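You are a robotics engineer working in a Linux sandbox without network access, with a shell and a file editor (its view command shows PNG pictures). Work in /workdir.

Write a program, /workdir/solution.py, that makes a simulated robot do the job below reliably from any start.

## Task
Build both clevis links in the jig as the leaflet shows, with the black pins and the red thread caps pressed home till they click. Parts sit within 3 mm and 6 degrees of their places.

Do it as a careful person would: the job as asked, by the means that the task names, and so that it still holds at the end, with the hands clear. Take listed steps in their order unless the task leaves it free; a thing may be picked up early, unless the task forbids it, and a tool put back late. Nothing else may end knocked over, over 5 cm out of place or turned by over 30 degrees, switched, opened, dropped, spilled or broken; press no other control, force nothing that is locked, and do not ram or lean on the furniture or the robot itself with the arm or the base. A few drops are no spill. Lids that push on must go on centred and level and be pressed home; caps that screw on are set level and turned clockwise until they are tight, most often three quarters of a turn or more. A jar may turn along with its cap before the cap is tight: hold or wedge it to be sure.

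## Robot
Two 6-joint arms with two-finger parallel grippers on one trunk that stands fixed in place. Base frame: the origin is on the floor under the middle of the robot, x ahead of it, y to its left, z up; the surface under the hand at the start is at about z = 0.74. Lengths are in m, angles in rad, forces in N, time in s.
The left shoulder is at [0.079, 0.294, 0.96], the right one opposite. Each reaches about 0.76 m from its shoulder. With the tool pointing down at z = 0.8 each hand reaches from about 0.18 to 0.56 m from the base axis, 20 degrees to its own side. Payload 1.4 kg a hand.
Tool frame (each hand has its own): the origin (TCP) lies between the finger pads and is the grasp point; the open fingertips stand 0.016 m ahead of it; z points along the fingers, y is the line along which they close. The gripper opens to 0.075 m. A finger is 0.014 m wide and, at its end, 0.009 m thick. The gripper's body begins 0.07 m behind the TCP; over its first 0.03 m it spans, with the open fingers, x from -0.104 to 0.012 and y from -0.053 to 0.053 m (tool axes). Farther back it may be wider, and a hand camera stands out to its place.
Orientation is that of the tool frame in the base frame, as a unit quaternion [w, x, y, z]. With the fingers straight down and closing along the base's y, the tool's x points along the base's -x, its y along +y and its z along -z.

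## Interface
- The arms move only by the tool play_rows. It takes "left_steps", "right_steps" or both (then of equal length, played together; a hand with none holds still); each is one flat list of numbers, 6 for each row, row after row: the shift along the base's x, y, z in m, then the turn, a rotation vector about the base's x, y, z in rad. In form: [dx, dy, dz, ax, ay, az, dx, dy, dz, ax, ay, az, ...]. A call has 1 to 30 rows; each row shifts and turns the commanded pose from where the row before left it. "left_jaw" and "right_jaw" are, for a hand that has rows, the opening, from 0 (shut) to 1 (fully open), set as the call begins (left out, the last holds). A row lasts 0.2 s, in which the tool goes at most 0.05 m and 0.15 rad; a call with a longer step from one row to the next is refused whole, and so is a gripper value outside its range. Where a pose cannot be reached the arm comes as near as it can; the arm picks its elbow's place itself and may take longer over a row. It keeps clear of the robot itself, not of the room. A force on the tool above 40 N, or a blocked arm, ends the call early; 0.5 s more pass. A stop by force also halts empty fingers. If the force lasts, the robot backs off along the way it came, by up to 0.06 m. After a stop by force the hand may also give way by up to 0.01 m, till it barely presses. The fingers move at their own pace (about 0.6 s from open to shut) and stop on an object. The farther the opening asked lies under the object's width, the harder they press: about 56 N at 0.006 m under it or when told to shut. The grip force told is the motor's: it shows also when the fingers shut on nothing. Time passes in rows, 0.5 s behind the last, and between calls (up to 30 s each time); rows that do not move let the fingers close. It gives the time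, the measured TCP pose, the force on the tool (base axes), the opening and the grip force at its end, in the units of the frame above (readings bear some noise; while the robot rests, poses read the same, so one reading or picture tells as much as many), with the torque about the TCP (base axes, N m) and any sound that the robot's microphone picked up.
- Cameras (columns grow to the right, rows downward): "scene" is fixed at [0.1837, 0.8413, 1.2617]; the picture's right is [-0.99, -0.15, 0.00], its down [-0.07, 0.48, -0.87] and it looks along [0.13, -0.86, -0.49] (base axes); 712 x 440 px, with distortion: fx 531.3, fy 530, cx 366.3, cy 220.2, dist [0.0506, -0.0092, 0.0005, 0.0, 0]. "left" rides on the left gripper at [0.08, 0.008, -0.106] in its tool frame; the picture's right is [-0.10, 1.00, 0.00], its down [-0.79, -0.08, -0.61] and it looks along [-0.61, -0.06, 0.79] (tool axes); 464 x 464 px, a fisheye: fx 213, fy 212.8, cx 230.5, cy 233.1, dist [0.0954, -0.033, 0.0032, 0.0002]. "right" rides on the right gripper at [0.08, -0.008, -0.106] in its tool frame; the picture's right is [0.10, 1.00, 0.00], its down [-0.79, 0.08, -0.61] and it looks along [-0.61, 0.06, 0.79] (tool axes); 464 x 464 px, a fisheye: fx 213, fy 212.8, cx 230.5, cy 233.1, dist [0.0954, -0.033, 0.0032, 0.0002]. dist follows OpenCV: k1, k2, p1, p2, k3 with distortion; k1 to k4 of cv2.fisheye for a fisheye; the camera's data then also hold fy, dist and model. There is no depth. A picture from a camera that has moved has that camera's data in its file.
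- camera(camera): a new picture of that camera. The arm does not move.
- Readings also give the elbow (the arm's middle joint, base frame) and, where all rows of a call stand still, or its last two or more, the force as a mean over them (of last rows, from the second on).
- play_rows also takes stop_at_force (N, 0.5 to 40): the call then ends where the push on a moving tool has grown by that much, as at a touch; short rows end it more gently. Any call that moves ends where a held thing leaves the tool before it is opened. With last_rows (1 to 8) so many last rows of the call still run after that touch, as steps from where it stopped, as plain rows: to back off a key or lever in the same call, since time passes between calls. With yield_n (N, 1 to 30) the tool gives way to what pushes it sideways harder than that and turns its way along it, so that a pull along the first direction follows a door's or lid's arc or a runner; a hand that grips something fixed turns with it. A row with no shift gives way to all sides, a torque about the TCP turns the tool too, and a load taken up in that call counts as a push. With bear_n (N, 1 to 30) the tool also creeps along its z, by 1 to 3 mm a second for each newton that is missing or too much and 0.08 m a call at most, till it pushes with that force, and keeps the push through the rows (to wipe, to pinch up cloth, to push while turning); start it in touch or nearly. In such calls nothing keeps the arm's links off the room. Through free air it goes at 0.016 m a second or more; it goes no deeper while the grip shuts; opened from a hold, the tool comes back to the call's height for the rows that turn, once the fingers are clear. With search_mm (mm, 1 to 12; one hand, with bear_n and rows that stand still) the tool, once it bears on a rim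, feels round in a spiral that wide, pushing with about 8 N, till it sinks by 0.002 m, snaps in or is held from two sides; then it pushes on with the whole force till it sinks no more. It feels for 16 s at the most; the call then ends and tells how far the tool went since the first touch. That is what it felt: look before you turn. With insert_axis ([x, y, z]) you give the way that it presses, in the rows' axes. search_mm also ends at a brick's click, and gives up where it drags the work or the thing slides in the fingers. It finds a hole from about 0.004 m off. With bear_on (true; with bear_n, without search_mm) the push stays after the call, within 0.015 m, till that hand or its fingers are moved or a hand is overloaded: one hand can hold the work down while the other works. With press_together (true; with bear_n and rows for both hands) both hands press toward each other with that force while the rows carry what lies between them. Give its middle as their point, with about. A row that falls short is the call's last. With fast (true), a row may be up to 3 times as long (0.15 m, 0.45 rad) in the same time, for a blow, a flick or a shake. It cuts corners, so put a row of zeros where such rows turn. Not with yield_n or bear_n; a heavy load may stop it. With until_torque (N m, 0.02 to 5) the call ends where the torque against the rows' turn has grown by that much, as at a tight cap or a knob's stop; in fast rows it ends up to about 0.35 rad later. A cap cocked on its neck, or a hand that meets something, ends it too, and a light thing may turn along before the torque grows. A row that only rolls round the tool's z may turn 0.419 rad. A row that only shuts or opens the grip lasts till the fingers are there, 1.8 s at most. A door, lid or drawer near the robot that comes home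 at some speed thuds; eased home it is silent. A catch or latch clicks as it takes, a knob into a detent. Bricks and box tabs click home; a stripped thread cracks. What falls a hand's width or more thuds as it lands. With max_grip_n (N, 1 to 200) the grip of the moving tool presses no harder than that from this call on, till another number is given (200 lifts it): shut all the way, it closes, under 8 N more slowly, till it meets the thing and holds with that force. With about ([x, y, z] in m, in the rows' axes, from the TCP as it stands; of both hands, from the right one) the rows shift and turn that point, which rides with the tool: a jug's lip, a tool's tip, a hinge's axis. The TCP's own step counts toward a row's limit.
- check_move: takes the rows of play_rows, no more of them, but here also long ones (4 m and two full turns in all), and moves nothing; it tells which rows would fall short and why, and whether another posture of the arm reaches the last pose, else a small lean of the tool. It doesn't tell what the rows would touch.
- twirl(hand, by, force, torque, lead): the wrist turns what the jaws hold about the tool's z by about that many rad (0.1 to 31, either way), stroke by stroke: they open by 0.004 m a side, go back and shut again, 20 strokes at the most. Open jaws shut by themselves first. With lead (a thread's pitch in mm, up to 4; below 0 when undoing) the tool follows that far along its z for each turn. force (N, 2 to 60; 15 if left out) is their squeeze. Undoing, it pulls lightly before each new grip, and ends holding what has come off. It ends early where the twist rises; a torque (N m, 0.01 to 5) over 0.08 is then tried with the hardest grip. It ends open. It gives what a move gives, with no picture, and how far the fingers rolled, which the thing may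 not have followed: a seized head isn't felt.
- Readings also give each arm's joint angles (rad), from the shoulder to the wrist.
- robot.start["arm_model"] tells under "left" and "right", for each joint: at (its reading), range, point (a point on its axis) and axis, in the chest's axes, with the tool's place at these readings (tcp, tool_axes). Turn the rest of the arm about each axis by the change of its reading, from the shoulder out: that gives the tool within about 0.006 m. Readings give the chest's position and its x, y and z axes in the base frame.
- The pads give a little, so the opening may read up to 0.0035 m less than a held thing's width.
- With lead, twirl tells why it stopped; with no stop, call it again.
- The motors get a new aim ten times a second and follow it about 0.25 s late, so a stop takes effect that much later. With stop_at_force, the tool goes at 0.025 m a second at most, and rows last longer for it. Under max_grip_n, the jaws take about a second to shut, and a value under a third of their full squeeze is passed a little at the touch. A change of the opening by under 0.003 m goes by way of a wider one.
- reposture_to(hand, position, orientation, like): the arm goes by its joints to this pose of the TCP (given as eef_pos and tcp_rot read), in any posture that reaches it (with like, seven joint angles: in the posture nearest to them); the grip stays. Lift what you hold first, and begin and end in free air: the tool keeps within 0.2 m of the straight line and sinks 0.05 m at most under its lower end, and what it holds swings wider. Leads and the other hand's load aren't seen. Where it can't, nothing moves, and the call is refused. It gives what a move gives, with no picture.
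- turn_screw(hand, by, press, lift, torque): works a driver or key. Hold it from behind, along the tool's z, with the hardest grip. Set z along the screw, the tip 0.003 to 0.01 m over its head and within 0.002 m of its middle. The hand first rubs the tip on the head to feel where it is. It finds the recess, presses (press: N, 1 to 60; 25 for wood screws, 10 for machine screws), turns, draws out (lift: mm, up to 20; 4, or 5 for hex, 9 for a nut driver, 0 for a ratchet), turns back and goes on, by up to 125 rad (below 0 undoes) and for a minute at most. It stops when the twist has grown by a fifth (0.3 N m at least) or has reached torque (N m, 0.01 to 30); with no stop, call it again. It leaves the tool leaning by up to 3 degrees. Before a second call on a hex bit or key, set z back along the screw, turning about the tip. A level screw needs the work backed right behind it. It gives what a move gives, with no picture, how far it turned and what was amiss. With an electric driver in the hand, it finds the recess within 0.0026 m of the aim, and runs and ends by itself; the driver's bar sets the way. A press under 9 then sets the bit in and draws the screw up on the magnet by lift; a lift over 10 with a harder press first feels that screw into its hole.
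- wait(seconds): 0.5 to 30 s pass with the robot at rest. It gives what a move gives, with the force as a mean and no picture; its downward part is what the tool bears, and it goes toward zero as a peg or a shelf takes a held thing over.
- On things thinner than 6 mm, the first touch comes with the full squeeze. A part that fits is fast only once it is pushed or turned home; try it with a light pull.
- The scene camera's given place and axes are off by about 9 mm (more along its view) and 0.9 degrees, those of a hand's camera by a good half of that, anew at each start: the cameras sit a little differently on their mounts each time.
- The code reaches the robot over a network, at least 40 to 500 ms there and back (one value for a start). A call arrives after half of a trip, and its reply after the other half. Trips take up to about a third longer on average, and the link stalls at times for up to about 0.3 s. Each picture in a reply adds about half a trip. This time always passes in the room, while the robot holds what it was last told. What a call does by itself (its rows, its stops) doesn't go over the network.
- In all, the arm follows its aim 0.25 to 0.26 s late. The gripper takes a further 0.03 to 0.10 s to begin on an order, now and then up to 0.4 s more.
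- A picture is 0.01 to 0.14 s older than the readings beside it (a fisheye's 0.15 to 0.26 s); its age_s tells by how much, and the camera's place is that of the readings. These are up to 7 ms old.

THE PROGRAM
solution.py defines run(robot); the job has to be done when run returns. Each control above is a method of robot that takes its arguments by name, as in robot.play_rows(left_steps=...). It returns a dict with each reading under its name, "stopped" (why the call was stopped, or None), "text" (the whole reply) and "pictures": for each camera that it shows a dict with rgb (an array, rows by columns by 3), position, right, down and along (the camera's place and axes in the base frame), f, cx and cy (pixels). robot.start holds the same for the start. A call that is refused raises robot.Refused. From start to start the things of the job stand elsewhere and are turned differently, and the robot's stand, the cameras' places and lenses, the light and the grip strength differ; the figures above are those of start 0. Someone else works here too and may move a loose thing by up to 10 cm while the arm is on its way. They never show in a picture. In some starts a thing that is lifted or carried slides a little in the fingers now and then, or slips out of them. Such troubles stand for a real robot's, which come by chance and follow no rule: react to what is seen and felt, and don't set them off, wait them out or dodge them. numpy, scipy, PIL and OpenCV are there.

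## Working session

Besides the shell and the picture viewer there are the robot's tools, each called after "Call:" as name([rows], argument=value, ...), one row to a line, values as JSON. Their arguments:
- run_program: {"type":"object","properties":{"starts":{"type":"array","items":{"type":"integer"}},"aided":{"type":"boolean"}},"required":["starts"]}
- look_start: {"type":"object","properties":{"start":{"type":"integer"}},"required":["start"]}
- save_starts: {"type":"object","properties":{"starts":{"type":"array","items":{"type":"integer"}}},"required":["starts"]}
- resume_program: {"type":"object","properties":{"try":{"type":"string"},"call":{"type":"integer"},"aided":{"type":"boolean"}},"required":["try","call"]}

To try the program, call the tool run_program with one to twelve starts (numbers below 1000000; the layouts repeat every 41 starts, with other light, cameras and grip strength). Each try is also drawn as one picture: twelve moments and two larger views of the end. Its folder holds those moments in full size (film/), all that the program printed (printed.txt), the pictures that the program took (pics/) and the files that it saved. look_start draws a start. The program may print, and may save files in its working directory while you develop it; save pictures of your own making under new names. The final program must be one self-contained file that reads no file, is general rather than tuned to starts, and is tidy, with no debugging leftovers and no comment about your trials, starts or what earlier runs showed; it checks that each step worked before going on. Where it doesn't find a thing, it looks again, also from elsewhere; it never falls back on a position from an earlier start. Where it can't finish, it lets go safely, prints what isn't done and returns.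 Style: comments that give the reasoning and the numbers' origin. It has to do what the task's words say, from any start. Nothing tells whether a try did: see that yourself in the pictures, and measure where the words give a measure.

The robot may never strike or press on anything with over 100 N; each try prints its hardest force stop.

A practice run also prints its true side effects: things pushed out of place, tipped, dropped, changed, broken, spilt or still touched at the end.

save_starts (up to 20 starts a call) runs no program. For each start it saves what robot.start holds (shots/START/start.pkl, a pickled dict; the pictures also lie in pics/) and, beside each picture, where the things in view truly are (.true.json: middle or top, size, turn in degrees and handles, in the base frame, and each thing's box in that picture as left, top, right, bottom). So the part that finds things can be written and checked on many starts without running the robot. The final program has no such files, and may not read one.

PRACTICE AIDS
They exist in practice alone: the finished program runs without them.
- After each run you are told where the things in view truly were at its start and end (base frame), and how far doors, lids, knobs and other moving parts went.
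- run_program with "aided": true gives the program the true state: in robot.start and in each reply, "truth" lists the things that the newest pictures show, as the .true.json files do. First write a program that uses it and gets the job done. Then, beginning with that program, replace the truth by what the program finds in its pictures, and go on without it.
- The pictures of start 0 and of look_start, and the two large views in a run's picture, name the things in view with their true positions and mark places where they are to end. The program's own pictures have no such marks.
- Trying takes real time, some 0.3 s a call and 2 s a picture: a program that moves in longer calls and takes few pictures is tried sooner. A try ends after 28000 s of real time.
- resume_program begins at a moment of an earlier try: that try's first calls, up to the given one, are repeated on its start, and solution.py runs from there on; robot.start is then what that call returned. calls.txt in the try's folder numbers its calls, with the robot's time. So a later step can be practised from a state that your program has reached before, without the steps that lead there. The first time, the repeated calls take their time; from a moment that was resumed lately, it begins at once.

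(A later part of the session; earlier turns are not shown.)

```bash
cd /workdir && cat src/75_fit.py src/80_job.py src/90_run.py
```

```text
# ---------------------------------------------------------------- fitting a part to its seat
# A fork goes in along its -x, all other parts along their -z. Sizes are in mm.

# How far a part is from its seat when its leading end meets the peg, the rails, the hole or the stud.
MOUTH = {"blue": 9.3, "green": 9.3, "bush": 9.4, "fork": 46.0, "pin": 29.7, "cap": 20.0}
# Where its other end lies, on which the shut fingers can push, and the forces (N) to try in turn.
# About 5 N make a pin or a cap click; 10 N sideways would bend the wrist too far.
PUSHING = {"blue": (4.5, (6,)), "green": (4.5, (6,)), "bush": (5.5, (6,)), "fork": (57.5, (2,)),
           "pin": (21.2, (6, 12, 20)), "cap": (10.9, (5, 8))}
CLICKING = ("pin", "cap")
# Where a round part can be stood on something firm and flat beside its mouth, from its seat, and how high
# over the plate that is: the bar where the saddle carries it, the fork's back, and the plate itself.
FOOTHOLDS = {"bush": ((-22, 0, 9.4), SADDLE + 9), "pin": ((16, 0, 29.7), 2 * FORK_HEIGHT), "cap": ((3.7, 0, 27), 0)}
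# Aims for getting in, along the line of sight and across it; the arm's own aim scatters by some 0.7 mm.
AIMS = ((0, 0), (0, 0), (-1, 0), (1, 0), (0, 0), (0, 0.9), (0, -0.9), (-2, 0), (2, 0), (0, 0))
ENTERED = {"pin": 10, "cap": 5}     # so far past the mouth it is surely in; a pin has to have reached the bush
FINGER_END = 6.0        # the thickness of a finger where it pushes sideways


class Blocked(Trouble):
    """A part that is held as it should be finds no way into its seat."""


def bases_of(seat):
    """The seats of the parts that this one goes into or onto, the one that it meets first coming last."""
    kind, nest, end = seat
    bar, fork = (nest, nest, 0), ("fork", nest, end)
    return {"bush": [bar], "pin": [bar, fork], "cap": [fork]}.get(kind, [])


class Fitter(Carrier):
    """One arm bringing one part to its seat; target is that seat's pose as the last picture had it."""

    def __init__(self, station, move):
        super().__init__(station, move)
        self.seat, self.out = move.goal.seat, np.eye(3)[0 if self.kind == "fork" else 2]
        self.jig = self.target = None
        self.left_at = MOUTH[self.kind]         # how far from its seat it may be once it is let go
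        self.felt = 0.0                         # how far from it the last push ended

    # ---- looking

    def sight(self, view, learn=False):
        """Measure the part and its seat in the same picture, so that the arm's errors cancel."""
        world = self.world
        if self.load and not self.holding():
            raise Trouble(f"the {self.kind} has slipped out")

        def screens(jig, without=None):
            own = view.tool @ self.load.H if self.load else self.part.T
            return ([(part.shape, jig @ part.T, 1.5 * MM) for seat, part in world.seated.items() if seat != without]
                    + [(self.part.shape, own, 1.5 * MM)] * (without != self.seat))

        found = sight_jig(world.calibration, view, screens(world.calibration.jig()), learn)
        say("jig m%.2f l%d" % (found.match, found.length), fmt(step_between(world.calibration.jig(), found.T)), np.sqrt(np.diag(found.cov)[:3]) / MM)  #dbg
        self.jig = world.calibration.jig() if view.jig is None else view.jig
        keep(view, JIG, self.jig, "jig", screens(self.jig))  #dbg
        if self.load:
            self.load.refit(view, screens(self.jig, self.seat))
        self.target = self.jig @ seat_pose(*self.seat)
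        for base in bases_of(self.seat):
            # On its pegs a bar can turn by 3 degrees. A fork slides between its rails until it is pinned.
            part, slides = world.seated[base], self.kind == "pin" and self.load is not None
            play = spread((0.3, 0.3, 0.2), (0.2, 0.2, 1.6)) if base[0] in NESTS else spread(
                (2 if slides else 0.4, 0.9, 0.2), (0.2, 0.2, 2))
            found = fit(view, part.shape, self.jig @ seat_pose(*base), play, screens(self.jig, base), 1000)
            say("base m%.2f l%d" % (found.match, found.length), fmt(untwist(inv(self.jig @ seat_pose(*base)) @ found.T)), base[0])  #dbg
            keep(view, part.shape, found.T, "base", screens(self.jig, base))  #dbg
            if found.match > 0.5 and found.length > 80:
                part.T = inv(self.jig) @ found.T
            self.target = self.seat_on(base)

    def seat_on(self, base):
        """The seat's pose as it lies on that seated part."""
        return self.jig @ self.world.seated[base].T @ inv(seat_pose(*base)) @ seat_pose(*self.seat)

    def offset(self):
        """Where the held part is, in mm from its seat."""
        return (inv(self.target) @ self.arm.pose() @ self.load.H)[:3, 3] / MM

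    def out_by(self, T):
        return (inv(self.target) @ T)[:3, 3] @ self.out / MM

    def inspect(self, view):
        """How far out of its seat the part that was let go lies; None if it does not lie on its way in."""
        self.sight(view)
        free = spread((3, 1, 0.4), (1, 0.5, 1.5)) if self.kind == "fork" else spread((0.5, 0.5, 2.5), 1.5)
        others = [(part.shape, raised(self.jig @ part.T, -2 * MM), 0) for part in self.world.seated.values()]
        fits = [fit(view, self.part.shape, self.target @ pose(self.out * far * MM), free, others, 600)
                for far in np.arange(0, self.left_at + 3, 8)]
        # Seen from straight above, a part's height hardly shows; then what the fingers felt decides.
        found = max(fits, key=lambda found: found.match + found.support - 0.025 * abs(self.out_by(found.T) - self.felt))
        say("SEATED m%.2f s%.2f l%d" % (found.match, found.support, found.length), fmt(untwist(inv(self.target) @ found.T)), np.array([f.match + f.support for f in fits]))  #dbg
        keep(view, self.part.shape, found.T, "seated", others)  #dbg
        if found.match + found.support > 1.22:      # the bar's eye alone gives a fork's outline up to 1.2
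            self.part.T = found.T
            return self.out_by(found.T)

    def clicked(self):
        """The catch snaps as it takes, and pops if it is pulled out again."""
        return self.kind in CLICKING and self.station.sounds[-1:] in (["snap"], ["click"])

    # ---- with the part in the fingers

    def line_up(self, shift, tolerance):
        """Bring the part to its seat, shifted so, till a picture shows it there within the tolerances."""
        for _ in range(4):
            self.arm.line(self.tool_for(self.target, shift), step=0.006, learn=0.5, shake=True)
            self.sight(self.arm.look())
            say("line_up", self.offset() - shift, fmt(step_between(self.tool_for(self.target, shift), self.arm.pose()))[3:])  #dbg
            if np.linalg.norm((self.offset() - shift) / tolerance) < 1:
                break

    def advance(self, shift):
        """Move slowly where the part may touch: the soft arm pushes with under 1 N for each mm held back."""
        self.arm.line(self.tool_for(self.target, shift), step=0.0025, learn=0)
        say("advance", np.array(shift), self.offset(), self.station.sounds)  #dbg
        return self.offset()

    def press(self, tool, point, forces):
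        """Press toward the seat with growing force, until a click."""
        for force in forces:
            if not self.clicked():
                self.arm.press(tool, -self.target[:3, :3] @ self.out * force, point)
                say("press", force, fmt(step_between(tool, self.arm.pose())), self.station.sounds)  #dbg
        self.arm.relax()

    def go_in(self, aim):
        """From just before the mouth, feel whether the part goes in at aim; returns how far it got."""
        mouth = MOUTH[self.kind]
        at = self.advance(aim - (6 if self.kind == "pin" else 8) * UP)
        if self.kind == "pin" and at[2] < mouth - 2.5:
            # Once it is in the fork's upper ear, the pin draws the fork into line with the bush.
            self.target = self.seat_on(bases_of(self.seat)[0])
            self.advance(aim - 6 * UP)
        if self.kind in CLICKING and at[2] < mouth - 2.5:
            at = self.advance(aim - 16 * UP)
        return at

    def line_of_sight(self):
        """From the camera to the held part, in the tool's axes."""
        return unit(self.load.H[:3, 3] - self.world.calibration.mount(self.arm.hand)[:3, 3])

    def grip_higher(self, by):
        """Grip the part afresh where it stands."""
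        arm = self.arm
        arm.relax()
        stands = arm.pose() @ self.load.H
        arm.grip(self.opening(stands))
        arm.settle(raised(arm.pose(), by), (1.5, 1.5, 1))
        arm.grip(0)
        self.load = Load(self.part, inv(arm.pose()) @ stands, arm.pose())
        self.load.shift((0, -self.load.H[1, 3], 0))
        say("REGRIP", self.load.H[:3, 3] / MM, arm.width / MM)  #dbg

    def gauge(self, regrip=True):
        """A picture tells the held part's place well but for its distance from the camera. Stood on
        something, it has a known height, and that gives the distance, unless a fingertip touches first."""
        shift, level = FOOTHOLDS[self.kind]
        rest = self.tool_for(self.target, shift)
        self.arm.line(raised(rest, 4 * MM), step=0.006, learn=0)
        self.arm.line(raised(rest, -4.5 * MM), step=0.003, learn=0)
        self.sight(self.arm.look())
        tool, ray = inv(self.jig) @ self.arm.pose(), self.line_of_sight()
        gap = act(tool @ self.load.H, np.vstack(self.part.shape.corners))[:, 2].min() - level * MM
        tips, dip = fingers(tool, self.arm.width)[:, 2].min() - level * MM, -tool[2, :3] @ ray
        if tips > MM:
            # The gap is measured to 0.45 mm, the distance was known to 2 mm: (0.45 / 2) ** 2 = 0.05.
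            self.load.shift(ray * gap * dip / (dip ** 2 + 0.05))
        say("GAUGE gap %.1f tips %.1f dip %.2f" % (gap / MM, tips / MM, dip), fmt(step_between(rest, self.arm.pose()))[:3])  #dbg
        if self.kind == "bush" and regrip and tips < 4.3 * MM:
            # The fingertips would meet the bar before it is clear that the bush has gone in.
            self.grip_higher(6 * MM - tips)
            self.gauge(regrip=False)
            return
        self.arm.line(raised(self.arm.pose(), 4.5 * MM), step=0.004, learn=0)

    def enter(self):
        """Get the part's leading end onto the pegs or the stud, or into the hole; the chamfers catch it
        from about a millimetre off."""
        mouth = MOUTH[self.kind]
        for count, (along, across) in enumerate(AIMS):
            if count in (0, 4) and self.kind in FOOTHOLDS:
                self.gauge()
            ray = unit(self.target[:3, :3].T @ self.arm.pose()[:3, :3] @ self.line_of_sight() * (1, 1, 0))
            aim = along * ray + across * np.cross(ray, UP) + mouth * UP
            self.line_up(aim + 3.5 * UP, (0.8, 0.8, 2.5))
            at = self.go_in(aim)
            if at[2] < mouth - ENTERED.get(self.kind, 3):
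                return
            say("BLOCKED", at, ray)  #dbg
            self.advance(at * (1, 1, 0) + (mouth + 4) * UP)
        raise Blocked(f"the {self.kind} does not go in")

    def drop_in(self):
        """A bar or a bush: the fingertips meet the work first, and it falls the last bit."""
        self.enter()
        self.press(self.tool_for(self.target), self.load.H[:3, 3], (2,))

    def snap_in(self):
        self.enter()
        for _ in range(3):
            if self.offset()[2] > 5 and not self.clicked():
                self.advance((0, 0, max(2, self.offset()[2] - 12)))
        # If it does not click now it is cocked in the fingers, and more force would not help.
        self.press(self.tool_for(self.target), self.load.H[:3, 3], (5, 7))

    def lay_in(self):
        """A fork is set on the plate with just its round nose between the rails, which then guide it. Held, it
        would jam on the bar as the wrist bends, so it is let go before that and pushed the rest of the way."""
        self.line_up((43, 0, 3.5), (2, 1.3, 2))
        if (np.abs(self.advance((43, 0, 0))[1:]) > (2.6, 3.8)).any():
            raise Blocked("the fork does not get down between its rails")
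        if self.move.width < 0.05:      # else a finger is in front of its nose
            self.advance((28, 0, 0))
        self.left_at = self.felt = self.offset()[0]
        self.advance((self.left_at, 0, -2))
        self.arm.relax()

    def fit_in(self):
        self.carry(self.move.place)
        self.sight(self.arm.look(), learn=True)
        self.station.sounds.clear()
        {"fork": self.lay_in, "pin": self.snap_in, "cap": self.snap_in}.get(self.kind, self.drop_in)()
        self.let_go()

    def is_in(self):
        """Whether the held part is so far in that drawing it out might take the others along."""
        offset = self.offset()
        return offset @ self.out < MOUTH[self.kind] - 5 and np.linalg.norm(np.cross(offset, self.out)) < 5

    def back_out(self):
        """Draw the held part back from the mouth."""
        far = MOUTH[self.kind] + 6 - self.offset() @ self.out
        self.arm.line(pose(self.target[:3, :3] @ self.out * max(far, 0) * MM) @ self.arm.pose(), step=0.005, learn=0)

    # ---- with the part let go

    def pushing_grips(self):
        """Poses of the tool in the seat's frame, its shut fingers on the seated part's end, with their point
        of touch and lean. Parts that lie level are pushed with the outside of a finger, the others with the tips."""
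        end, outward = self.out * PUSHING[self.kind][0] * MM, self.target[:3, :3] @ self.out
        level = abs(outward[2]) < 0.5
        yaws = heading(outward) + np.array([90, -90]) * DEG if level else np.arange(-120, 121, 15) * DEG
        for yaw, tilt in product(yaws, (-30, -25, -18, -10, 0, 10, 20)):
            R = tool_axes(yaw, tilt * DEG)
            x, z = near_tip(tilt, 7 * level)
            touch = np.array([x, -np.sign(R[:, 1] @ outward) * FINGER_END * level, z]) * MM
            yield inv(self.target) @ pose(act(self.target, end) - R @ touch, R), touch, abs(tilt)

    def push(self):
        """Push the part home with shut fingers; a fork only if it is seen to lie straight before its seat."""
        G, touch, lean = (np.array(column) for column in zip(*self.pushing_grips()))
        opening = {"bush": 0.011, "fork": 0, "cap": 0}.get(self.kind, 0.005)
        back, near = (pose(self.out * far * MM) for far in (self.left_at + 6, 6))
        ways = np.stack([self.target @ back @ G, self.target @ near @ G], 1)
        # Where loose parts leave no room at all, they have to be brushed aside.
        best = (self.station.best_of(ways, lean / 20, opening, self.world.room())
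                or self.station.best_of(ways, lean / 20, opening, Room(self.world.fixed(), self.world.walls)))
        if not best:
            raise Trouble(f"no hand gets behind the {self.kind}")
        self.arm, G, touch = self.station.use(best[0]), G[best[1]], touch[best[1]]
        say("PUSH", best[0], ypr(self.target @ G), self.left_at)  #dbg
        room = Room(self.world.things() + [(self.part.shape, self.part.T)], self.world.walls)
        self.arm.travel(raised(self.target @ back @ G, 0.018 * (opening == 0)), room, opening)
        if self.kind != "fork":
            self.sight(self.arm.look())
        elif self.inspect(self.arm.look()) is None:
            return
        self.arm.line(self.target @ back @ G, step=0.006, learn=0.5, shake=True)
        self.arm.settle(self.target @ back @ G, (2, 2, 1.5))
        self.arm.line(self.target @ G, step=0.004, learn=0)
        self.press(self.target @ G, touch, PUSHING[self.kind][1])
        self.felt = self.out_by(self.arm.pose() @ inv(G))
        say("felt", self.felt)  #dbg
        clear = self.target @ pose(self.out * 0.008) @ inv(self.target) @ self.arm.pose()
        self.arm.line(clear, raised(clear, 0.02), step=0.008, learn=0)

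    def is_home(self):
        """Pins and caps are home when they have clicked; the others when a picture shows them there."""
        if self.kind in CLICKING:
            return self.clicked()
        far = self.inspect(self.arm.look())
        return far is not None and far < 1.8

    def finish(self):
        """See the part home. If that fails, it counts as loose again."""
        world, part = self.world, self.part
        home = self.kind != "fork" and self.is_home()
        for _ in range(2):
            if not home:
                self.push()
                home = self.is_home()
        far = None
        for yaw in (0, 1, -1):
            view = not home and far is None and self.station.view_of(self.target[:3, 3], yaw)
            if view:
                self.arm, far = self.station.arms[view.hand], self.inspect(view)
                home = far is not None and far < 2.2 and self.kind not in CLICKING
        if home:
            say("HOME", self.seat)  #dbg
            part.T = seat_pose(*self.seat)
            world.seated[self.seat] = part
        elif far is None:
            self.station.find_again(part, self.target[:3, 3], self.picked_at[:3, 3])
        else:
            say("STUCK", self.seat, far)  #dbg
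            part.way_out = self.target[:3, :3] @ self.out * max(MOUTH[self.kind] + 2 - far, 1) * MM
            part.failures += 1
            world.loose.append(part)


# ---------------------------------------------------------------- the whole job

ORDER = ("blue", "green", "bush", "fork", "pin", "cap")         # the leaflet's steps
NAMES = {"blue": "bar", "green": "bar", "bush": "bush", "fork": "fork", "pin": "lock pin", "cap": "thread cap"}


def seats_of(kind):
    return [(kind, kind, 0)] if kind in NESTS else [(kind, nest, end) for nest in NESTS for end in (1, -1)]


def step_before(seat):
    kind, nest, end = seat
    return None if kind in NESTS else (nest, nest, 0) if kind == "bush" else (ORDER[ORDER.index(kind) - 1], nest, end)


def persist(action, *arguments):
    """An arm that was stopped has backed off by itself, so what it was doing is worth trying again."""
    for last in (False, False, True):
        try:
            return action(*arguments)
        except Trouble as trouble:
            say("TROUBLE again", trouble)  #dbg
            if last:
                raise


class Job:
    def __init__(self, robot):
        self.station, self.fitter = Station(robot), None

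    def clear_hand(self):
        """Leave the fingers empty and clear; tells whether they still had the part and laid it down again."""
        fitter = self.fitter
        fitter.arm.relax()
        if not fitter.holding():
            fitter.withdraw()
            return False
        if fitter.target is not None:
            if fitter.is_in():
                fitter.let_go()
                return False
            fitter.back_out()
            fitter.target = None
        fitter.put_back()
        return True

    def make(self, move):
        """Make one move of one part, and tidy up if it goes wrong."""
        station, part = self.station, move.part
        self.fitter = fitter = persist(Fitter, station, move)
        try:
            seen = fitter.approach()
            if seen is None:
                say("REPLAN")  #dbg
                part.failures += 0.5
                if part.seen_in is not fitter.arm.seen:
                    station.find_again(part, part.middle())
                return
            fitter.pick(seen)
            if not move.place.seat:
                fitter.put_down(move.place)
                return
            fitter.fit_in()
        except Trouble as trouble:
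            say("TROUBLE", trouble)  #dbg
            where, carried = fitter.arm.pose()[:3, 3], part not in station.world.loose
            laid_down = persist(self.clear_hand)
            if laid_down and isinstance(trouble, Blocked) and part.kind == "cap" and not station.world.in_cradle(part):
                # Perhaps it met the stud with its closed end.
                part.failures, part.sure = part.failures + 1, 9
                part.turn_round()
                return
            if laid_down or not carried:
                persist(station.find_again, part, part.middle())
                return
            if fitter.target is None:
                persist(station.find_again, part, where, part.middle())
                return
        persist(fitter.finish)

    def plan(self, kind, seats):
        """The next move for these seats. A pin that has fallen onto one of the parts is taken away first,
        and so is whatever lies in the way to a seat or leaves the fingers no room."""
        world, active = self.station.world, self.station.active
        parts = world.parts(kind)

        def aside(others):
            moves = (Planner(world, other.kind).choose([other], seats_of(other.kind)[:1], active, aside=True)
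                     for other in others if other.failures < 4)
            return next(filter(None, moves), None)

        fallen = [pin for pin in world.beside(parts, 0.014) if pin.kind == "pin" and not is_upright("pin", pin.T)]
        in_the_way = [other for other in obstacles(world, seats) if other.kind != kind]
        return (aside(fallen + in_the_way) or Planner(world, kind).choose(parts, seats, active)
                or aside(obstacles(world, seats, 0.05) + world.beside(parts, 0.05)))

    def fill(self, kind):
        """Seat all parts of one kind."""
        station, world, yaws = self.station, self.station.world, [-0.3, 0.9, -1.1]
        for _ in range(5 * len(seats_of(kind)) + 8):
            seats = [seat for seat in seats_of(kind)
                     if seat not in world.seated and step_before(seat) in (None, *world.seated)]
            if not seats or not yaws:
                return
            move = self.plan(kind, seats)
            if move:
                say("MOVE", move.goal.seat, move.hand, "cost %.1f w%.0f" % (move.cost, move.width / MM), move.part.T[:3, 3], ypr(move.part.T @ move.G), "direct" if move.place.seat else "via %s" % move.place.way[-1][:3, 3])  #dbg
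                self.make(move)
                continue
            say("NO MOVE", kind, seats, [part.T[:3] for part in world.parts(kind)])  #dbg
            # Parts for which there is no move may have been seen wrongly.
            doubtful = [part for part in world.loose
                        if part.kind == kind and part.failures < 3 or part in obstacles(world, seats)]
            for part in doubtful:
                persist(station.find_again, part, part.middle())
            if not doubtful and not persist(station.search_table, kind, yaws[0]):
                yaws.pop(0)

    def build(self):
        persist(self.station.look_round)
        # What could not be found or reached at first may be had once the table is emptier.
        for kind in ORDER * 2:
            try:
                self.fill(kind)
            except Trouble as trouble:
                print(f"Trouble with a {NAMES[kind]}: {trouble}")

    def leave(self):
        """Let go of whatever is still held, and take the working hand out of the way."""
        if self.fitter and self.fitter.load:
            persist(self.clear_hand)
        persist(self.station.park)

    def undone(self):
        seated = self.station.world.seated if self.station.world else {}
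        return [seat for kind in ORDER for seat in seats_of(kind) if seat not in seated]


def run(robot):
    job = Job(robot)
    for step in (job.build, job.leave):
        try:
            step()
        except Trouble as trouble:
            print(f"Gave up: {trouble}.")
    for kind, nest, _ in job.undone():
        print(f"Not done: a {NAMES[kind]} of the {nest} link is not in its place.")
```

```bash
cd /workdir && cat src/50_scene.py src/55_find.py
```

```text
# ---------------------------------------------------------------- the first look round

# Tool poses for the left hand (x, y, z, yaw, tilt) and its opening; the right hand mirrors them.
# Together they show the whole table within reach, and the jig with the wrist in many postures.
SURVEY = [(0.29, 0.32, 0.92, 0, -15, 0.02), (0.46, 0.31, 0.92, 0, 15, 0.075), (0.36, 0.24, 0.90, -85, 0, 0.075),
          (0.36, 0.10, 0.87, -100, 0, 0.02), (0.46, 0.12, 0.92, -20, 20, 0.075), (0.34, 0.04, 0.87, 30, -5, 0.02),
          (0.31, 0.14, 0.90, -10, -15, 0.02)]
PARKING = (0.29, 0.33, 1.08, 5, 25)


def own_side(hand, x, y, z, yaw, tilt):
    side = -MIRROR[hand]
    return pose((x, side * y, z), tool_axes(side * yaw * DEG, tilt * DEG))


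def find_seat(hand, views):
    """The camera's true place on the hand, from the fingers' outlines at several openings."""
    mount = camera_mount(hand)
    # The given place is off by some 5 mm, more along the view, and by half a degree.
    T, cov = inv(mount), spread((5, 5, 9), 0.6, mount[:3, :3], mount[:3, 3])
    for view in views:
        view.T, view.screens = np.eye(4), []
        found = fit(view, finger_outlines(view.width), T, cov, trials=3000)
        if found.match > 0.7:
            T, cov = found.T, found.cov + spread(0.1, 0.05)
    return inv(T), spread(0.3, 0.6, about=T[:3, 3])


def plain_sight(view, things=()):
    """A mask of the pixels that show neither the robot nor one of these things, given as (shape, pose)."""
    hidden = silhouette(view, gripper(view.width), view.tool)
    hidden[np.flatnonzero(hidden[:, 231])[0] + 10:] = 1
    coarse = np.dstack(np.indices(hidden.shape)[::-1])[2::4, 2::4]
    behind = SLAB.hides(view.T[:3, 3], view.T[:3, 3] + view.ray(coarse.reshape(-1, 2)), 3 * MM)
    hidden |= cv2.resize(np.uint8(behind).reshape(coarse.shape[:2]), hidden.shape[::-1])
    hidden = cv2.dilate(hidden, np.ones((5, 5), np.uint8))
    for shape, T in things:
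        hidden |= silhouette(view, shape, T)
    frame = view.inside(np.dstack(np.indices(hidden.shape)[::-1]), 10)
    return np.uint8(frame & (cv2.dilate(hidden, np.ones((5, 5), np.uint8)) == 0))


def top_view(views, images, masks, points):
    """The mean of the images at these points of the room, near cameras counting most; 0 where none sees."""
    total, weights = 0, 1e-3
    for view, image, mask in zip(views, images, masks):
        uv, ray = view.project(points), points - view.T[:3, 3]
        weight = sample(mask, uv, cv2.INTER_NEAREST) * (0.1 / (ray * ray).sum(-1)) ** 4
        total, weights = total + weight * sample(image, uv), weights + weight
    return (total / weights).astype(np.float32)


def rough_jig(views):
    """The jig's pose but for a half turn: where a dark oblong of its size lies on the bright table."""
    cell = 0.004
    xs, ys = np.arange(0.14, 0.70, cell), np.arange(-0.42, 0.46, cell)
    points = grid(xs, ys, TABLE + PLATE[2] * MM)
    dark = top_view(views, [np.clip(4 - view.rgb.mean(-1) / 30, -1, 1) for view in views],
                    [plain_sight(view) for view in views], points)
    best = (-1, None)
    local = grid(np.arange(-42, 43) * cell, np.arange(-42, 43) * cell, 0)
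    for yaw in np.arange(-90, 90, 3) * DEG:
        beyond = (np.abs(local @ rot(2, yaw))[..., :2] - PLATE[:2] * MM).max(-1)
        inner, outer = (-0.02 < beyond) & (beyond < 0), (0 < beyond) & (beyond < 0.016)
        score = cv2.filter2D(dark, -1, inner / inner.sum() - outer / outer.sum(), borderType=cv2.BORDER_CONSTANT)
        i = np.unravel_index(score.argmax(), score.shape)
        best = max(best, (score[i], pose(points[i], rot(2, yaw))), key=lambda entry: entry[0])
    return best[1]


def table_colour(views):
    """The colour of the bare table, which fills most of these pictures' upper halves."""
    pixels = np.vstack([view.rgb[40:200:4, 110:350:4].reshape(-1, 3) for view in views])
    grey = pixels.mean(1)
    return np.median(pixels[(grey > np.percentile(grey, 60)) & (grey <= np.percentile(grey, 90))], axis=0)


def place_view(calibration, view):
    view.T = calibration.camera(view.hand, view.q)
    view.tool, view.jig = calibration.tool(view.hand, view.q), None
    view.screens = [(gripper(view.width + 2 * MM), view.tool, MM), (SLAB, np.eye(4), 3 * MM)]


def sight_jig(calibration, view, screens=(), learn=True):
    """Fit the jig in a picture; if it shows well, the calibration may learn from it.
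    view.jig is then the jig's pose as this picture has it, else None."""
    T, J, scatter = calibration.expect(view.hand, view.q)
    place_view(calibration, view)
    cov = J @ calibration.cov @ J.T + 3 * scatter
    found = fit(view, JIG, calibration.jig(), cov, screens,
                trials=4000 if np.trace(cov[:3, :3]) > 1e-4 else 500)
    if found.match > 0.65 and found.length > (350 if np.trace(cov[:3, :3]) > 1e-4 else 150):
        seen = inv(view.T) @ found.T
        if learn:
            calibration.update(view.hand, view.q, seen, found.cov)
            place_view(calibration, view)
        view.jig = view.T @ seen
    return found


def sight_slab(calibration, views):
    """The jig alone leaves it open by a centimetre where it stands from the robot; the slab's edge settles that."""
    sightings = []
    for view in views:
        place_view(calibration, view)
        view.screens = view.screens[:1]
        found = fit(view, SLAB_RIM, np.eye(4), spread((8, 0, 0.5), (0, 0, 0.8), about=view.T[:3, 3]))
        if found.match > 0.7 and found.length > 100:
            points = act(inv(view.T) @ found.T, Outline(view, SLAB_RIM, found.T).P)
            sightings += [(found.match, view, points[i * len(points) // 5]) for i in (1, 4)]
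    for _, view, ray in sorted(sightings, key=lambda entry: -entry[0]):
        calibration.graze(view.hand, view.q, ray)


def calibrate(calibration, views):
    for hand in HANDS:
        calibration.set_seat(hand, *find_seat(hand, [view for view in views if view.hand == hand]))
    for view in views:
        place_view(calibration, view)
    T = rough_jig(views)
    # The nearest pictures tell which way round the jig lies: its two nests differ in length.
    views = sorted(views, key=lambda view: np.linalg.norm(view.T[:3, 3] - T[:3, 3]))
    turns = [T, T @ pose(R=rot(2, np.pi))]
    votes = [sum(fit(view, JIG, turn, spread(8, 2), trials=4000).match for view in views[:3]) for turn in turns]
    T = turns[np.argmax(votes)]
    calibration.set_jig(T)
    sightings = {hand: 0 for hand in HANDS}
    for view in views:
        sight_jig(calibration, view)
        sightings[view.hand] += view.jig is not None
    sight_slab(calibration, views)
    for view in views:
        place_view(calibration, view)
    return min(sightings.values()) >= 3


# ---------------------------------------------------------------- finding the loose parts

def resting(height, tilt=0, axis=1):
    return pose((0, 0, height * MM), rot(axis, tilt * DEG))


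# The ways a part can rest on the table, the usual one first.
RESTS = {"blue": [resting(4.5)], "green": [resting(4.5)], "fork": [resting(11.9), resting(12.3, 90, 0)],
         "bush": [resting(5.5), resting(5.5, 180), resting(8.5, 73)],
         "pin": [resting(21.5), resting(7.6, 82), resting(21.5, 180)],
         "cap": [resting(8.2, 90), resting(11), resting(11, 180)]}
# What stands out by its colour, seen from above: its height, and stretches of x with their half-widths (mm).
PATCHES = {"blue": (5, [(-62, 62, 9)]), "green": (5, [(-50, 50, 9)]), "fork": (14, [(-20, 0, 12), (10, 33, 6)]),
           "bush": (8, [(0, 0, 9.5)]), "pin": (35, [(0, 0, 9)]), "cap": (12, [(0, 0, 9.5)]),
           "rack": (12, [(0, 52, 22)])}
PATCH_MIDDLE = {"pin": (0, 0, 14.5 * MM), "fork": (20 * MM, 0, 0)}      # elsewhere it is the origin
CELL = 0.002
TABLE_AREA = ((0.168, 0.80), (-0.50, 0.50))
TABLE_AXES = np.arange(0.17, 0.95, 0.005), np.arange(-0.7, 0.7, 0.005)


def around(point, reach):
    """A window of the table; a part that was moved may lie a little under the slab."""
    return [(max(value - reach, low - 0.05), min(value + reach, high + 0.05))
            for value, (low, high) in zip(point, TABLE_AREA)]


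def likeness(view, kind, jig=None):
    """How much each pixel looks like a kind of thing (-1 to 1). Ratios of colours ignore shadows.
    With the jig's pose, forks and pins are told from its plate too."""
    red, green, blue = np.moveaxis(np.log(np.maximum(cv2.GaussianBlur(view.rgb, (0, 0), 0.7), 0) + 15), -1, 0)
    warm, leafy, light = red - blue, green - (red + blue) / 2, (red + green + blue) / 3 - np.float32(np.log(195))
    tests = {"blue": [(-warm - 0.5) / 0.15], "green": [(leafy - 0.2) / 0.1], "cap": [(red - green - 0.5) / 0.15],
             "bush": [(warm - 0.25) / 0.12, (0.55 - red + green) / 0.1], "rack": [(warm - 0.2) / 0.1],
             "pin": [(-light - 0.7) / 0.2, (0.4 - np.abs(warm + 0.1)) / 0.1, (0.2 - leafy) / 0.1],
             "fork": [(-warm - 0.1) / 0.09, (warm + 0.5) / 0.1, (light + 1.0) / 0.2],
             "table": [np.clip((warm + 0.08) / 0.2, -0.6, 0.6)]}[kind]
    if jig is not None:
        # The jig's plate is about as blue as a fork and as dark as a pin; there they show by being lighter and darker.
        plate = silhouette(view, JIG, jig)
        inner = cv2.erode(plate, np.ones((7, 7), np.uint8)) > 0
        if inner.any():
            ground = np.uint8(np.clip(80 * np.where(inner, light, np.median(light[inner])) + 210, 0, 255))
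            lighter = light - (cv2.medianBlur(ground, 51) - 210.0) / 80
            contrast = (lighter - 0.25) / 0.1 if kind == "fork" else (-lighter - 0.25) / 0.1
            rim = cv2.dilate(plate, np.ones((7, 7), np.uint8)) > 0
            tests[0] = np.where(inner, contrast, np.where(rim, np.minimum(tests[0], contrast), tests[0]))
            tests[0][cv2.dilate(silhouette(view, FITTINGS, jig), np.ones((3, 3), np.uint8)) > 0] = 0
    return np.clip(np.min(tests, 0), -1, 1).astype(np.float32)


def patch_kernel(kind, yaw):
    """Averages the colour score over a part's patch, less its mean in a band round it."""
    reach = 60 if kind == "rack" else 46 if kind in ("blue", "green", "fork") else 13
    axis = np.arange(-reach, reach + 1) * CELL / MM
    x, y, _ = np.moveaxis(grid(axis, axis, 0) @ rot(2, yaw), -1, 0)
    y = np.maximum(np.abs(y) - 63, 0) if kind == "rack" else y
    beyond = np.min([np.hypot(x - np.clip(x, a, b), y) - half for a, b, half in PATCHES[kind][1]], 0)
    inner, outer = beyond < 0, (beyond > 6) & (beyond < 13)
    return (inner / inner.sum() - outer / outer.sum()) / 2


def patches(kind, views, masks, window, jig=None, height=None):
    """Scores and poses (at the patch's height) of the spots that have a kind's colour and size, best first."""
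    points = grid(*(np.arange(a, b, CELL) for a, b in window), TABLE + (height or PATCHES[kind][0]) * MM)
    seen = top_view(views, (likeness(view, kind, jig) for view in views), masks, points)
    yaws = {"fork": np.arange(0, 360, 12), "blue": np.arange(0, 180, 6), "green": np.arange(0, 180, 6),
            "rack": np.arange(0, 180, 5)}.get(kind, np.zeros(1)) * DEG
    scores = np.array([cv2.filter2D(seen, -1, patch_kernel(kind, yaw), borderType=cv2.BORDER_CONSTANT) for yaw in yaws])
    best = scores.max(0)
    peaks = np.argwhere((best > 0.3) & (best == cv2.dilate(best, np.ones((11, 11), np.uint8))))
    found = [(best[i, j], pose(points[i, j], rot(2, yaws[scores[:, i, j].argmax()]))) for i, j in peaks]
    return sorted(found, key=lambda entry: -entry[0])[:12]


def is_upright(kind, T):
    """Whether a round part stands on one of its ends, so that its turn does not show."""
    return kind in ("bush", "pin", "cap") and abs(T[2, 2]) > 0.9


def on_table(kind, T, shift, turn, lift=0.1):
    """The covariance of a part that rests on something level. A lying pin may lean on a ledge,
    and so may a fork that has fallen onto something."""
    leans = kind == "pin" and not is_upright(kind, T) or kind == "fork" and T[2, 3] > TABLE + 17 * MM
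    tilt = 6 if leans else 0.7
    return spread((shift, shift, lift + 2 * leans), (tilt, tilt, 0 if is_upright(kind, T) else turn), T[:3, :3].T,
                  PATCH_MIDDLE.get(kind, (0, 0, 0)))


def clear_views(views, masks, point, count):
    """The nearest views that show a point and what is round it."""
    rings = point + lathe([(0.012, 0), (0.028, 0)], n=8)
    ranked = []
    for view, mask in zip(views, masks):
        shown = sample(mask, view.project(rings)[None])[0]
        if shown[:8].mean() > 0.6:
            ranked.append((np.linalg.norm(view.T[:3, 3] - point) / shown.mean() ** 2, view))
    return [view for _, view in sorted(ranked, key=lambda entry: entry[0])[:count]]


def fit_all(views, shape, T, cov, screens=(), trials=600):
    """One pose from several pictures; each picture's own place is good to about a millimetre."""
    fits = []
    for view in views:
        fits.append(fit(view, shape, T, cov, screens, trials))
        if fits[-1].match < 0.45:
            break
        T, cov, trials = fits[-1].T, fits[-1].cov + spread((1.5, 1.5, 0), 0.3, T[:3, :3].T), 400
    return Fit(T, cov, np.mean([f.match for f in fits]), fits[0].length, np.mean([f.support for f in fits]))


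def convincing(kind, found, colour):
    """colour, match and support each run from 0 to 1; the limits lie between the sums of parts and of clutter."""
    return colour + found.match + found.support > {"pin": 1.9, "fork": 1.6, "cap": 1.9}.get(kind, 1.7)


def identify(kind, views, spot, floors, screens):
    """Try the ways in which a part could rest so that its patch lies at the spot; return the best fit."""
    best, merit = Fit(spot, None), 0
    mark = PATCH_MIDDLE.get(kind, (0, 0, 0))
    shift, trials = (6, 4000) if kind == "fork" else (4, 500)
    for rest in RESTS[kind]:
        even = is_upright(kind, rest) or kind in NESTS
        for floor, yaw in product(floors, [0] if even else [0, 180] if kind == "fork" else range(0, 360, 30)):
            T = pose((0, 0, floor), spot[:3, :3] @ rot(2, yaw * DEG)) @ rest
            # The patch was placed at a guessed height; it truly lies somewhere along that line of sight.
            T[:2, 3] += views[0].on_level(views[0].project(spot[:3, 3]), act(T, mark)[2])[:2] - act(T, mark)[:2]
            found = fit_all(views, SHAPES[kind], T, on_table(kind, T, shift, 10), screens, trials)
            # An unusual way of lying has to fit clearly better.
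            worth = found.match + found.support - (0 if rest is RESTS[kind][0] else 0.15)
            if worth > merit:
                best, merit = found, worth
        if merit > (1.1 if kind == "fork" else 1.5):
            break
    return best


def find_walls(table):
    """A map of heights for the leaflet at the back and a wall at the side, from the map of how much the
    table's colour shows; both are bluer than it."""
    cell, (xs, ys) = 0.005, TABLE_AXES
    points = grid(xs, ys, TABLE)
    x, y, _ = np.moveaxis(grid(*(MAP_CORNER[i] + np.arange(MAP_SIZE[i]) * MM for i in (0, 1)), 0), -1, 0)
    heights = np.zeros(MAP_SIZE, np.float32)
    for side in (1, -1):
        across = table[(xs > 0.3) & (xs < 0.6)].mean(0)[::side]
        drop = np.convolve(across, np.repeat([-1 / 6, 1 / 6], 6), "same") * (ys > 0.42) * (ys < 0.66)
        if drop.max() > 0.25:
            heights[side * y > ys[drop.argmax()] - 0.01] = 2
    # The leaflet is 0.42 m wide and leans back by some 25 degrees; 22 are allowed for.
    best, local = (0, 0, None), grid(np.arange(-36, 37) * cell, np.arange(-50, 51) * cell, 0)
    for yaw in np.arange(-40, 41, 2) * DEG:
        depth, along, _ = np.moveaxis(local @ rot(2, yaw), -1, 0)
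        board = (np.abs(along) < 0.21) & (depth > 0) & (depth < 0.06)
        round_it = (np.abs(along) < 0.24) & (np.abs(depth) < 0.06) & ~board
        score = cv2.filter2D(table, -1, round_it / round_it.sum() - board / board.sum()) * (xs > 0.45)[:, None]
        i = np.unravel_index(score.argmax(), score.shape)
        best = max(best, (score[i], yaw, points[i]), key=lambda entry: entry[0])
    score, yaw, foot = best
    if score > 0.1:
        depth, along, _ = np.moveaxis((np.dstack([x, y, 0 * x]) - foot) @ rot(2, yaw), -1, 0)
        board = (np.abs(along) < 0.225) & (depth > -0.01)
        heights[board] = np.maximum(heights[board], TABLE + np.minimum(2.5 * (depth[board] + 0.01), 0.25))
    return heights


class Part:
    def __init__(self, kind, T):
        self.kind, self.T, self.shape = kind, T, SHAPES[kind]
        self.seen_in = None                 # the picture that last showed it
        self.way_out = np.zeros(3)          # if it is stuck halfway in its seat, the shift that frees it
        self.failures = 0
        self.sure = 0.0                     # how much speaks for a cap's being this way round

    def turn_round(self):
        self.T, self.sure = self.T @ pose(R=rot(0, np.pi)), abs(self.sure)

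    def middle(self):
        return act(self.T, PATCH_MIDDLE.get(self.kind, (0, 0, 0)))

    def core(self):
        """Points along the part's middle, about a centimetre apart."""
        ends = {"blue": (-60, 60), "green": (-48, 48), "fork": (0, 50), "pin": (-16, 14.5)}.get(self.kind, (0, 0))
        axis = UP if self.kind == "pin" else (1, 0, 0)
        return act(self.T, np.outer(np.linspace(*ends, round((ends[1] - ends[0]) / 10) + 1) * MM, axis))

    def covers(self, points, margin):
        return np.linalg.norm(self.core()[:, None, :2] - np.reshape(points, (-1, 3))[:, :2], axis=-1).min() < margin


class World:
    """What is known of the things on the table. Poses of seated parts are kept in the jig's frame."""

    def __init__(self, calibration, views):
        self.calibration, self.loose, self.seated, self.rack = calibration, [], {}, None
        self.hints = {kind: [] for kind in SHAPES}      # (weight, point): where a missing part may be
        self.find_rack(views, [plain_sight(view, self.fixed()) for view in views], TABLE_AREA)
        table = top_view(views, (likeness(view, "table") for view in views),
                         (plain_sight(view, self.fixed()) for view in views), grid(*TABLE_AXES, TABLE))
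        # A median over 55 mm wipes the loose parts out of this map.
        self.table = cv2.medianBlur(np.uint8(128 + 127 * table), 11) / 127 - 1
        self.walls = find_walls(self.table)

    def find_rack(self, views, masks, window):
        for _, spot in patches("rack", views, masks, window)[:2]:
            near = clear_views(views, masks, spot[:3, 3], 3)
            turns = [raised(spot, TABLE - spot[2, 3]) @ turn for turn in (np.eye(4), pose((0.052, 0, 0), rot(2, np.pi)))]
            fits = [fit_all(near, RACK, T, spread((6, 6, 0.4), (0.3, 0.3, 3))) for T in turns if near]
            found = max(fits, key=lambda found: found.support, default=None)
            if found and found.match > 0.7 and found.length > 200:
                self.rack = found.T
                return

    def track_rack(self, view, mask, window):
        """The rack is loose too, and may have been moved."""
        if self.rack is None or np.linalg.norm(self.rack[:2, 3] - np.mean(window, 1)) > 0.17:
            return
        found = fit(view, RACK, self.rack, spread((4, 4, 0.4), (0.3, 0.3, 1.5)))
        say("rack m%.2f l%d" % (found.match, found.length), fmt(step_between(self.rack, found.T)))  #dbg
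        if found.match > 0.65 and found.length > 150:
            self.rack = found.T
        else:
            self.find_rack([view], [mask], around(self.rack[:3, 3], 0.25))

    def fixed(self):
        jig = self.calibration.jig()
        return ([(JIG, jig)] + [(part.shape, jig @ part.T) for part in self.seated.values()]
                + [(RACK, self.rack)] * (self.rack is not None))

    def parts(self, kind):
        return [part for part in self.loose if part.kind == kind]

    def beside(self, parts, margin):
        """The loose parts of other kinds that come within the margin of these."""
        return [other for other in self.loose
                if any(other.kind != part.kind and other.covers(part.core(), margin) for part in parts)]

    def things(self, without=None):
        return self.fixed() + [(part.shape, part.T) for part in self.loose if part is not without]

    def room(self, without=None):
        return Room(self.things(without), self.walls)

    def notice(self, views, window=TABLE_AREA, dropped=None):
        """Bring the list of loose parts up to date with what these pictures show of a window of the table.
        Forks and pins hardly stand out from the jig, so only a kind that was dropped is looked for on it."""
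        jig = self.calibration.jig()
        hiding = [(part.shape, jig @ part.T) for part in self.seated.values()]
        plain = [plain_sight(view, hiding) for view in views]
        if len(views) == 1:
            self.track_rack(views[0], plain[0], window)
        off_jig, off_rack = ([plain_sight(view, things) for view in views]
                             for things in (hiding + self.fixed()[:1], self.fixed()[1:]))
        screens = [(shape, T, 0) for shape, T in self.fixed()[1:]]
        for part in list(self.loose):
            self.track(part, views, plain, window, screens)
        for kind in SHAPES:
            dull = kind in ("fork", "pin")
            masks = off_rack if kind == "bush" else off_jig if dull and kind != dropped else plain
            spots = [spot for height in ((None, 10) if kind == "pin" else (None,))
                     for spot in patches(kind, views, masks, window, jig if dull and kind == dropped else None, height)]
            # What topples or drops may come to lie on the jig, the rack or a bar.
            bars = [(part.shape, part.T) for part in self.loose if part.kind in NESTS and kind not in NESTS]
            floors = Room(self.fixed() + bars, self.walls).tight if spots else None
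            for score, spot in spots:
                fresh = [part for part in self.loose if part.seen_in in views]
                near = clear_views(views, masks, spot[:3, 3], 2)
                wanted = (1 if kind in NESTS else 4) - sum(part.kind == kind for part in fresh + list(self.seated.values()))
                if not wanted or not near or self.walls[tuple(cells(spot[:3, 3]))] > 0 or self.explained(spot, near[0], fresh):
                    continue
                under = np.unique(floors[tuple(cells(spot[:3, 3] + lathe([(0, 0), (0.012, 0)], n=8)).T)].round(3))
                found = identify(kind, near, spot, under[:2], screens)
                on_jig = dull and (np.abs((inv(jig) @ spot)[:2, 3]) < PLATE[:2] * MM).all()
                say("spot", kind, spot[:3, 3] / MM, "c%.2f m%.2f s%.2f" % (score, found.match, found.support), on_jig)  #dbg
                if convincing(kind, found, 0.45 if on_jig else score):
                    self.add(Part(kind, found.T), near[0])
                elif len(views) > 1:
                    self.hints[kind].append((score + found.match, spot[:3, 3]))
        for cap in self.parts("cap"):
            if cap.seen_in in views:
                self.orient(cap)

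    def in_cradle(self, cap):
        return self.rack is not None and any(
            np.linalg.norm((self.rack @ cradle - cap.T)[:3, 3]) < 0.009 for cradle in CRADLES)

    def orient(self, cap):
        """A cap's outline is much the same either way round. In the rack its opening faces the block. Elsewhere
        the end that shows is the open one if its middle is darker than its rim by more than a fifth."""
        view = cap.seen_in
        toward = unit(view.T[:3, 3] - cap.T[:3, 3]) @ cap.T[:3, 2]
        if self.in_cradle(cap):
            cap.sure = -9 * cap.T[:3, 2] @ self.rack[:3, 0]
        elif abs(toward) > 0.35:
            rings = [view.project(act(cap.T, lathe([(r, np.sign(toward) * 10.85)], n=12) * MM)) for r in (3, 7)]
            middle, rim = np.median(sample(view.rgb, rings)[..., 0], axis=1) + 10
            cap.sure -= np.sign(toward) * np.clip((np.log(rim / middle) - 0.23) / 0.1, -1, 1)
        say("orient", cap.T[:3, 3], cap.sure, toward, self.in_cradle(cap))  #dbg
        if cap.sure < 0:
            cap.turn_round()

    @staticmethod
    def explained(spot, view, parts):
        """Whether a patch belongs to one of these parts."""
        return any(part.shape.hides((inv(part.T) @ view.T)[:3, 3], act(inv(part.T), spot[None, :3, 3]), 3 * MM)[0]
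                   for part in parts)

    def track(self, part, views, masks, window, screens):
        middle = part.middle()
        near = clear_views(views, masks, middle, 2)
        if not near or not all(a < value < b for value, (a, b) in zip(middle, window)):
            return
        others = [(other.shape, other.T, 0) for other in self.loose if other is not part and other.covers(middle, 0.08)]
        found = fit_all(near, part.shape, part.T, on_table(part.kind, part.T, 4, 5), screens + others)
        points = np.array([middle]) + lathe([(0.006, 0)], n=8) if part.kind in ("pin", "bush", "cap") else part.core()
        colour = np.mean(sample(likeness(near[0], part.kind), near[0].project(points)[None]))
        if convincing(part.kind, found, 0.5 + 0.35 * colour):
            part.T, part.seen_in = found.T, near[0]
        elif colour < -0.8 and not any(shape.hides((inv(T) @ near[0].T)[:3, 3], act(inv(T), middle[None]))[0]
                                       for shape, T, _ in screens + others):
            self.loose.remove(part)

    def add(self, part, view):
        """A part that shows where another was thought to lie takes its place, unless that one is seated."""
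        same = [other for other in self.loose if other.covers(part.core(), 0.012) and other.kind == part.kind]
        in_jig = act(inv(self.calibration.jig()), part.middle())
        if not (any(other.seen_in is view for other in same)
                or any(other.covers(in_jig, 0.013) and other.kind == part.kind for other in self.seated.values())):
            part.seen_in, part.failures = view, max([other.failures for other in same], default=0)
            part.way_out = same[0].way_out if same else part.way_out
            self.loose = [other for other in self.loose if other not in same] + [part]
```

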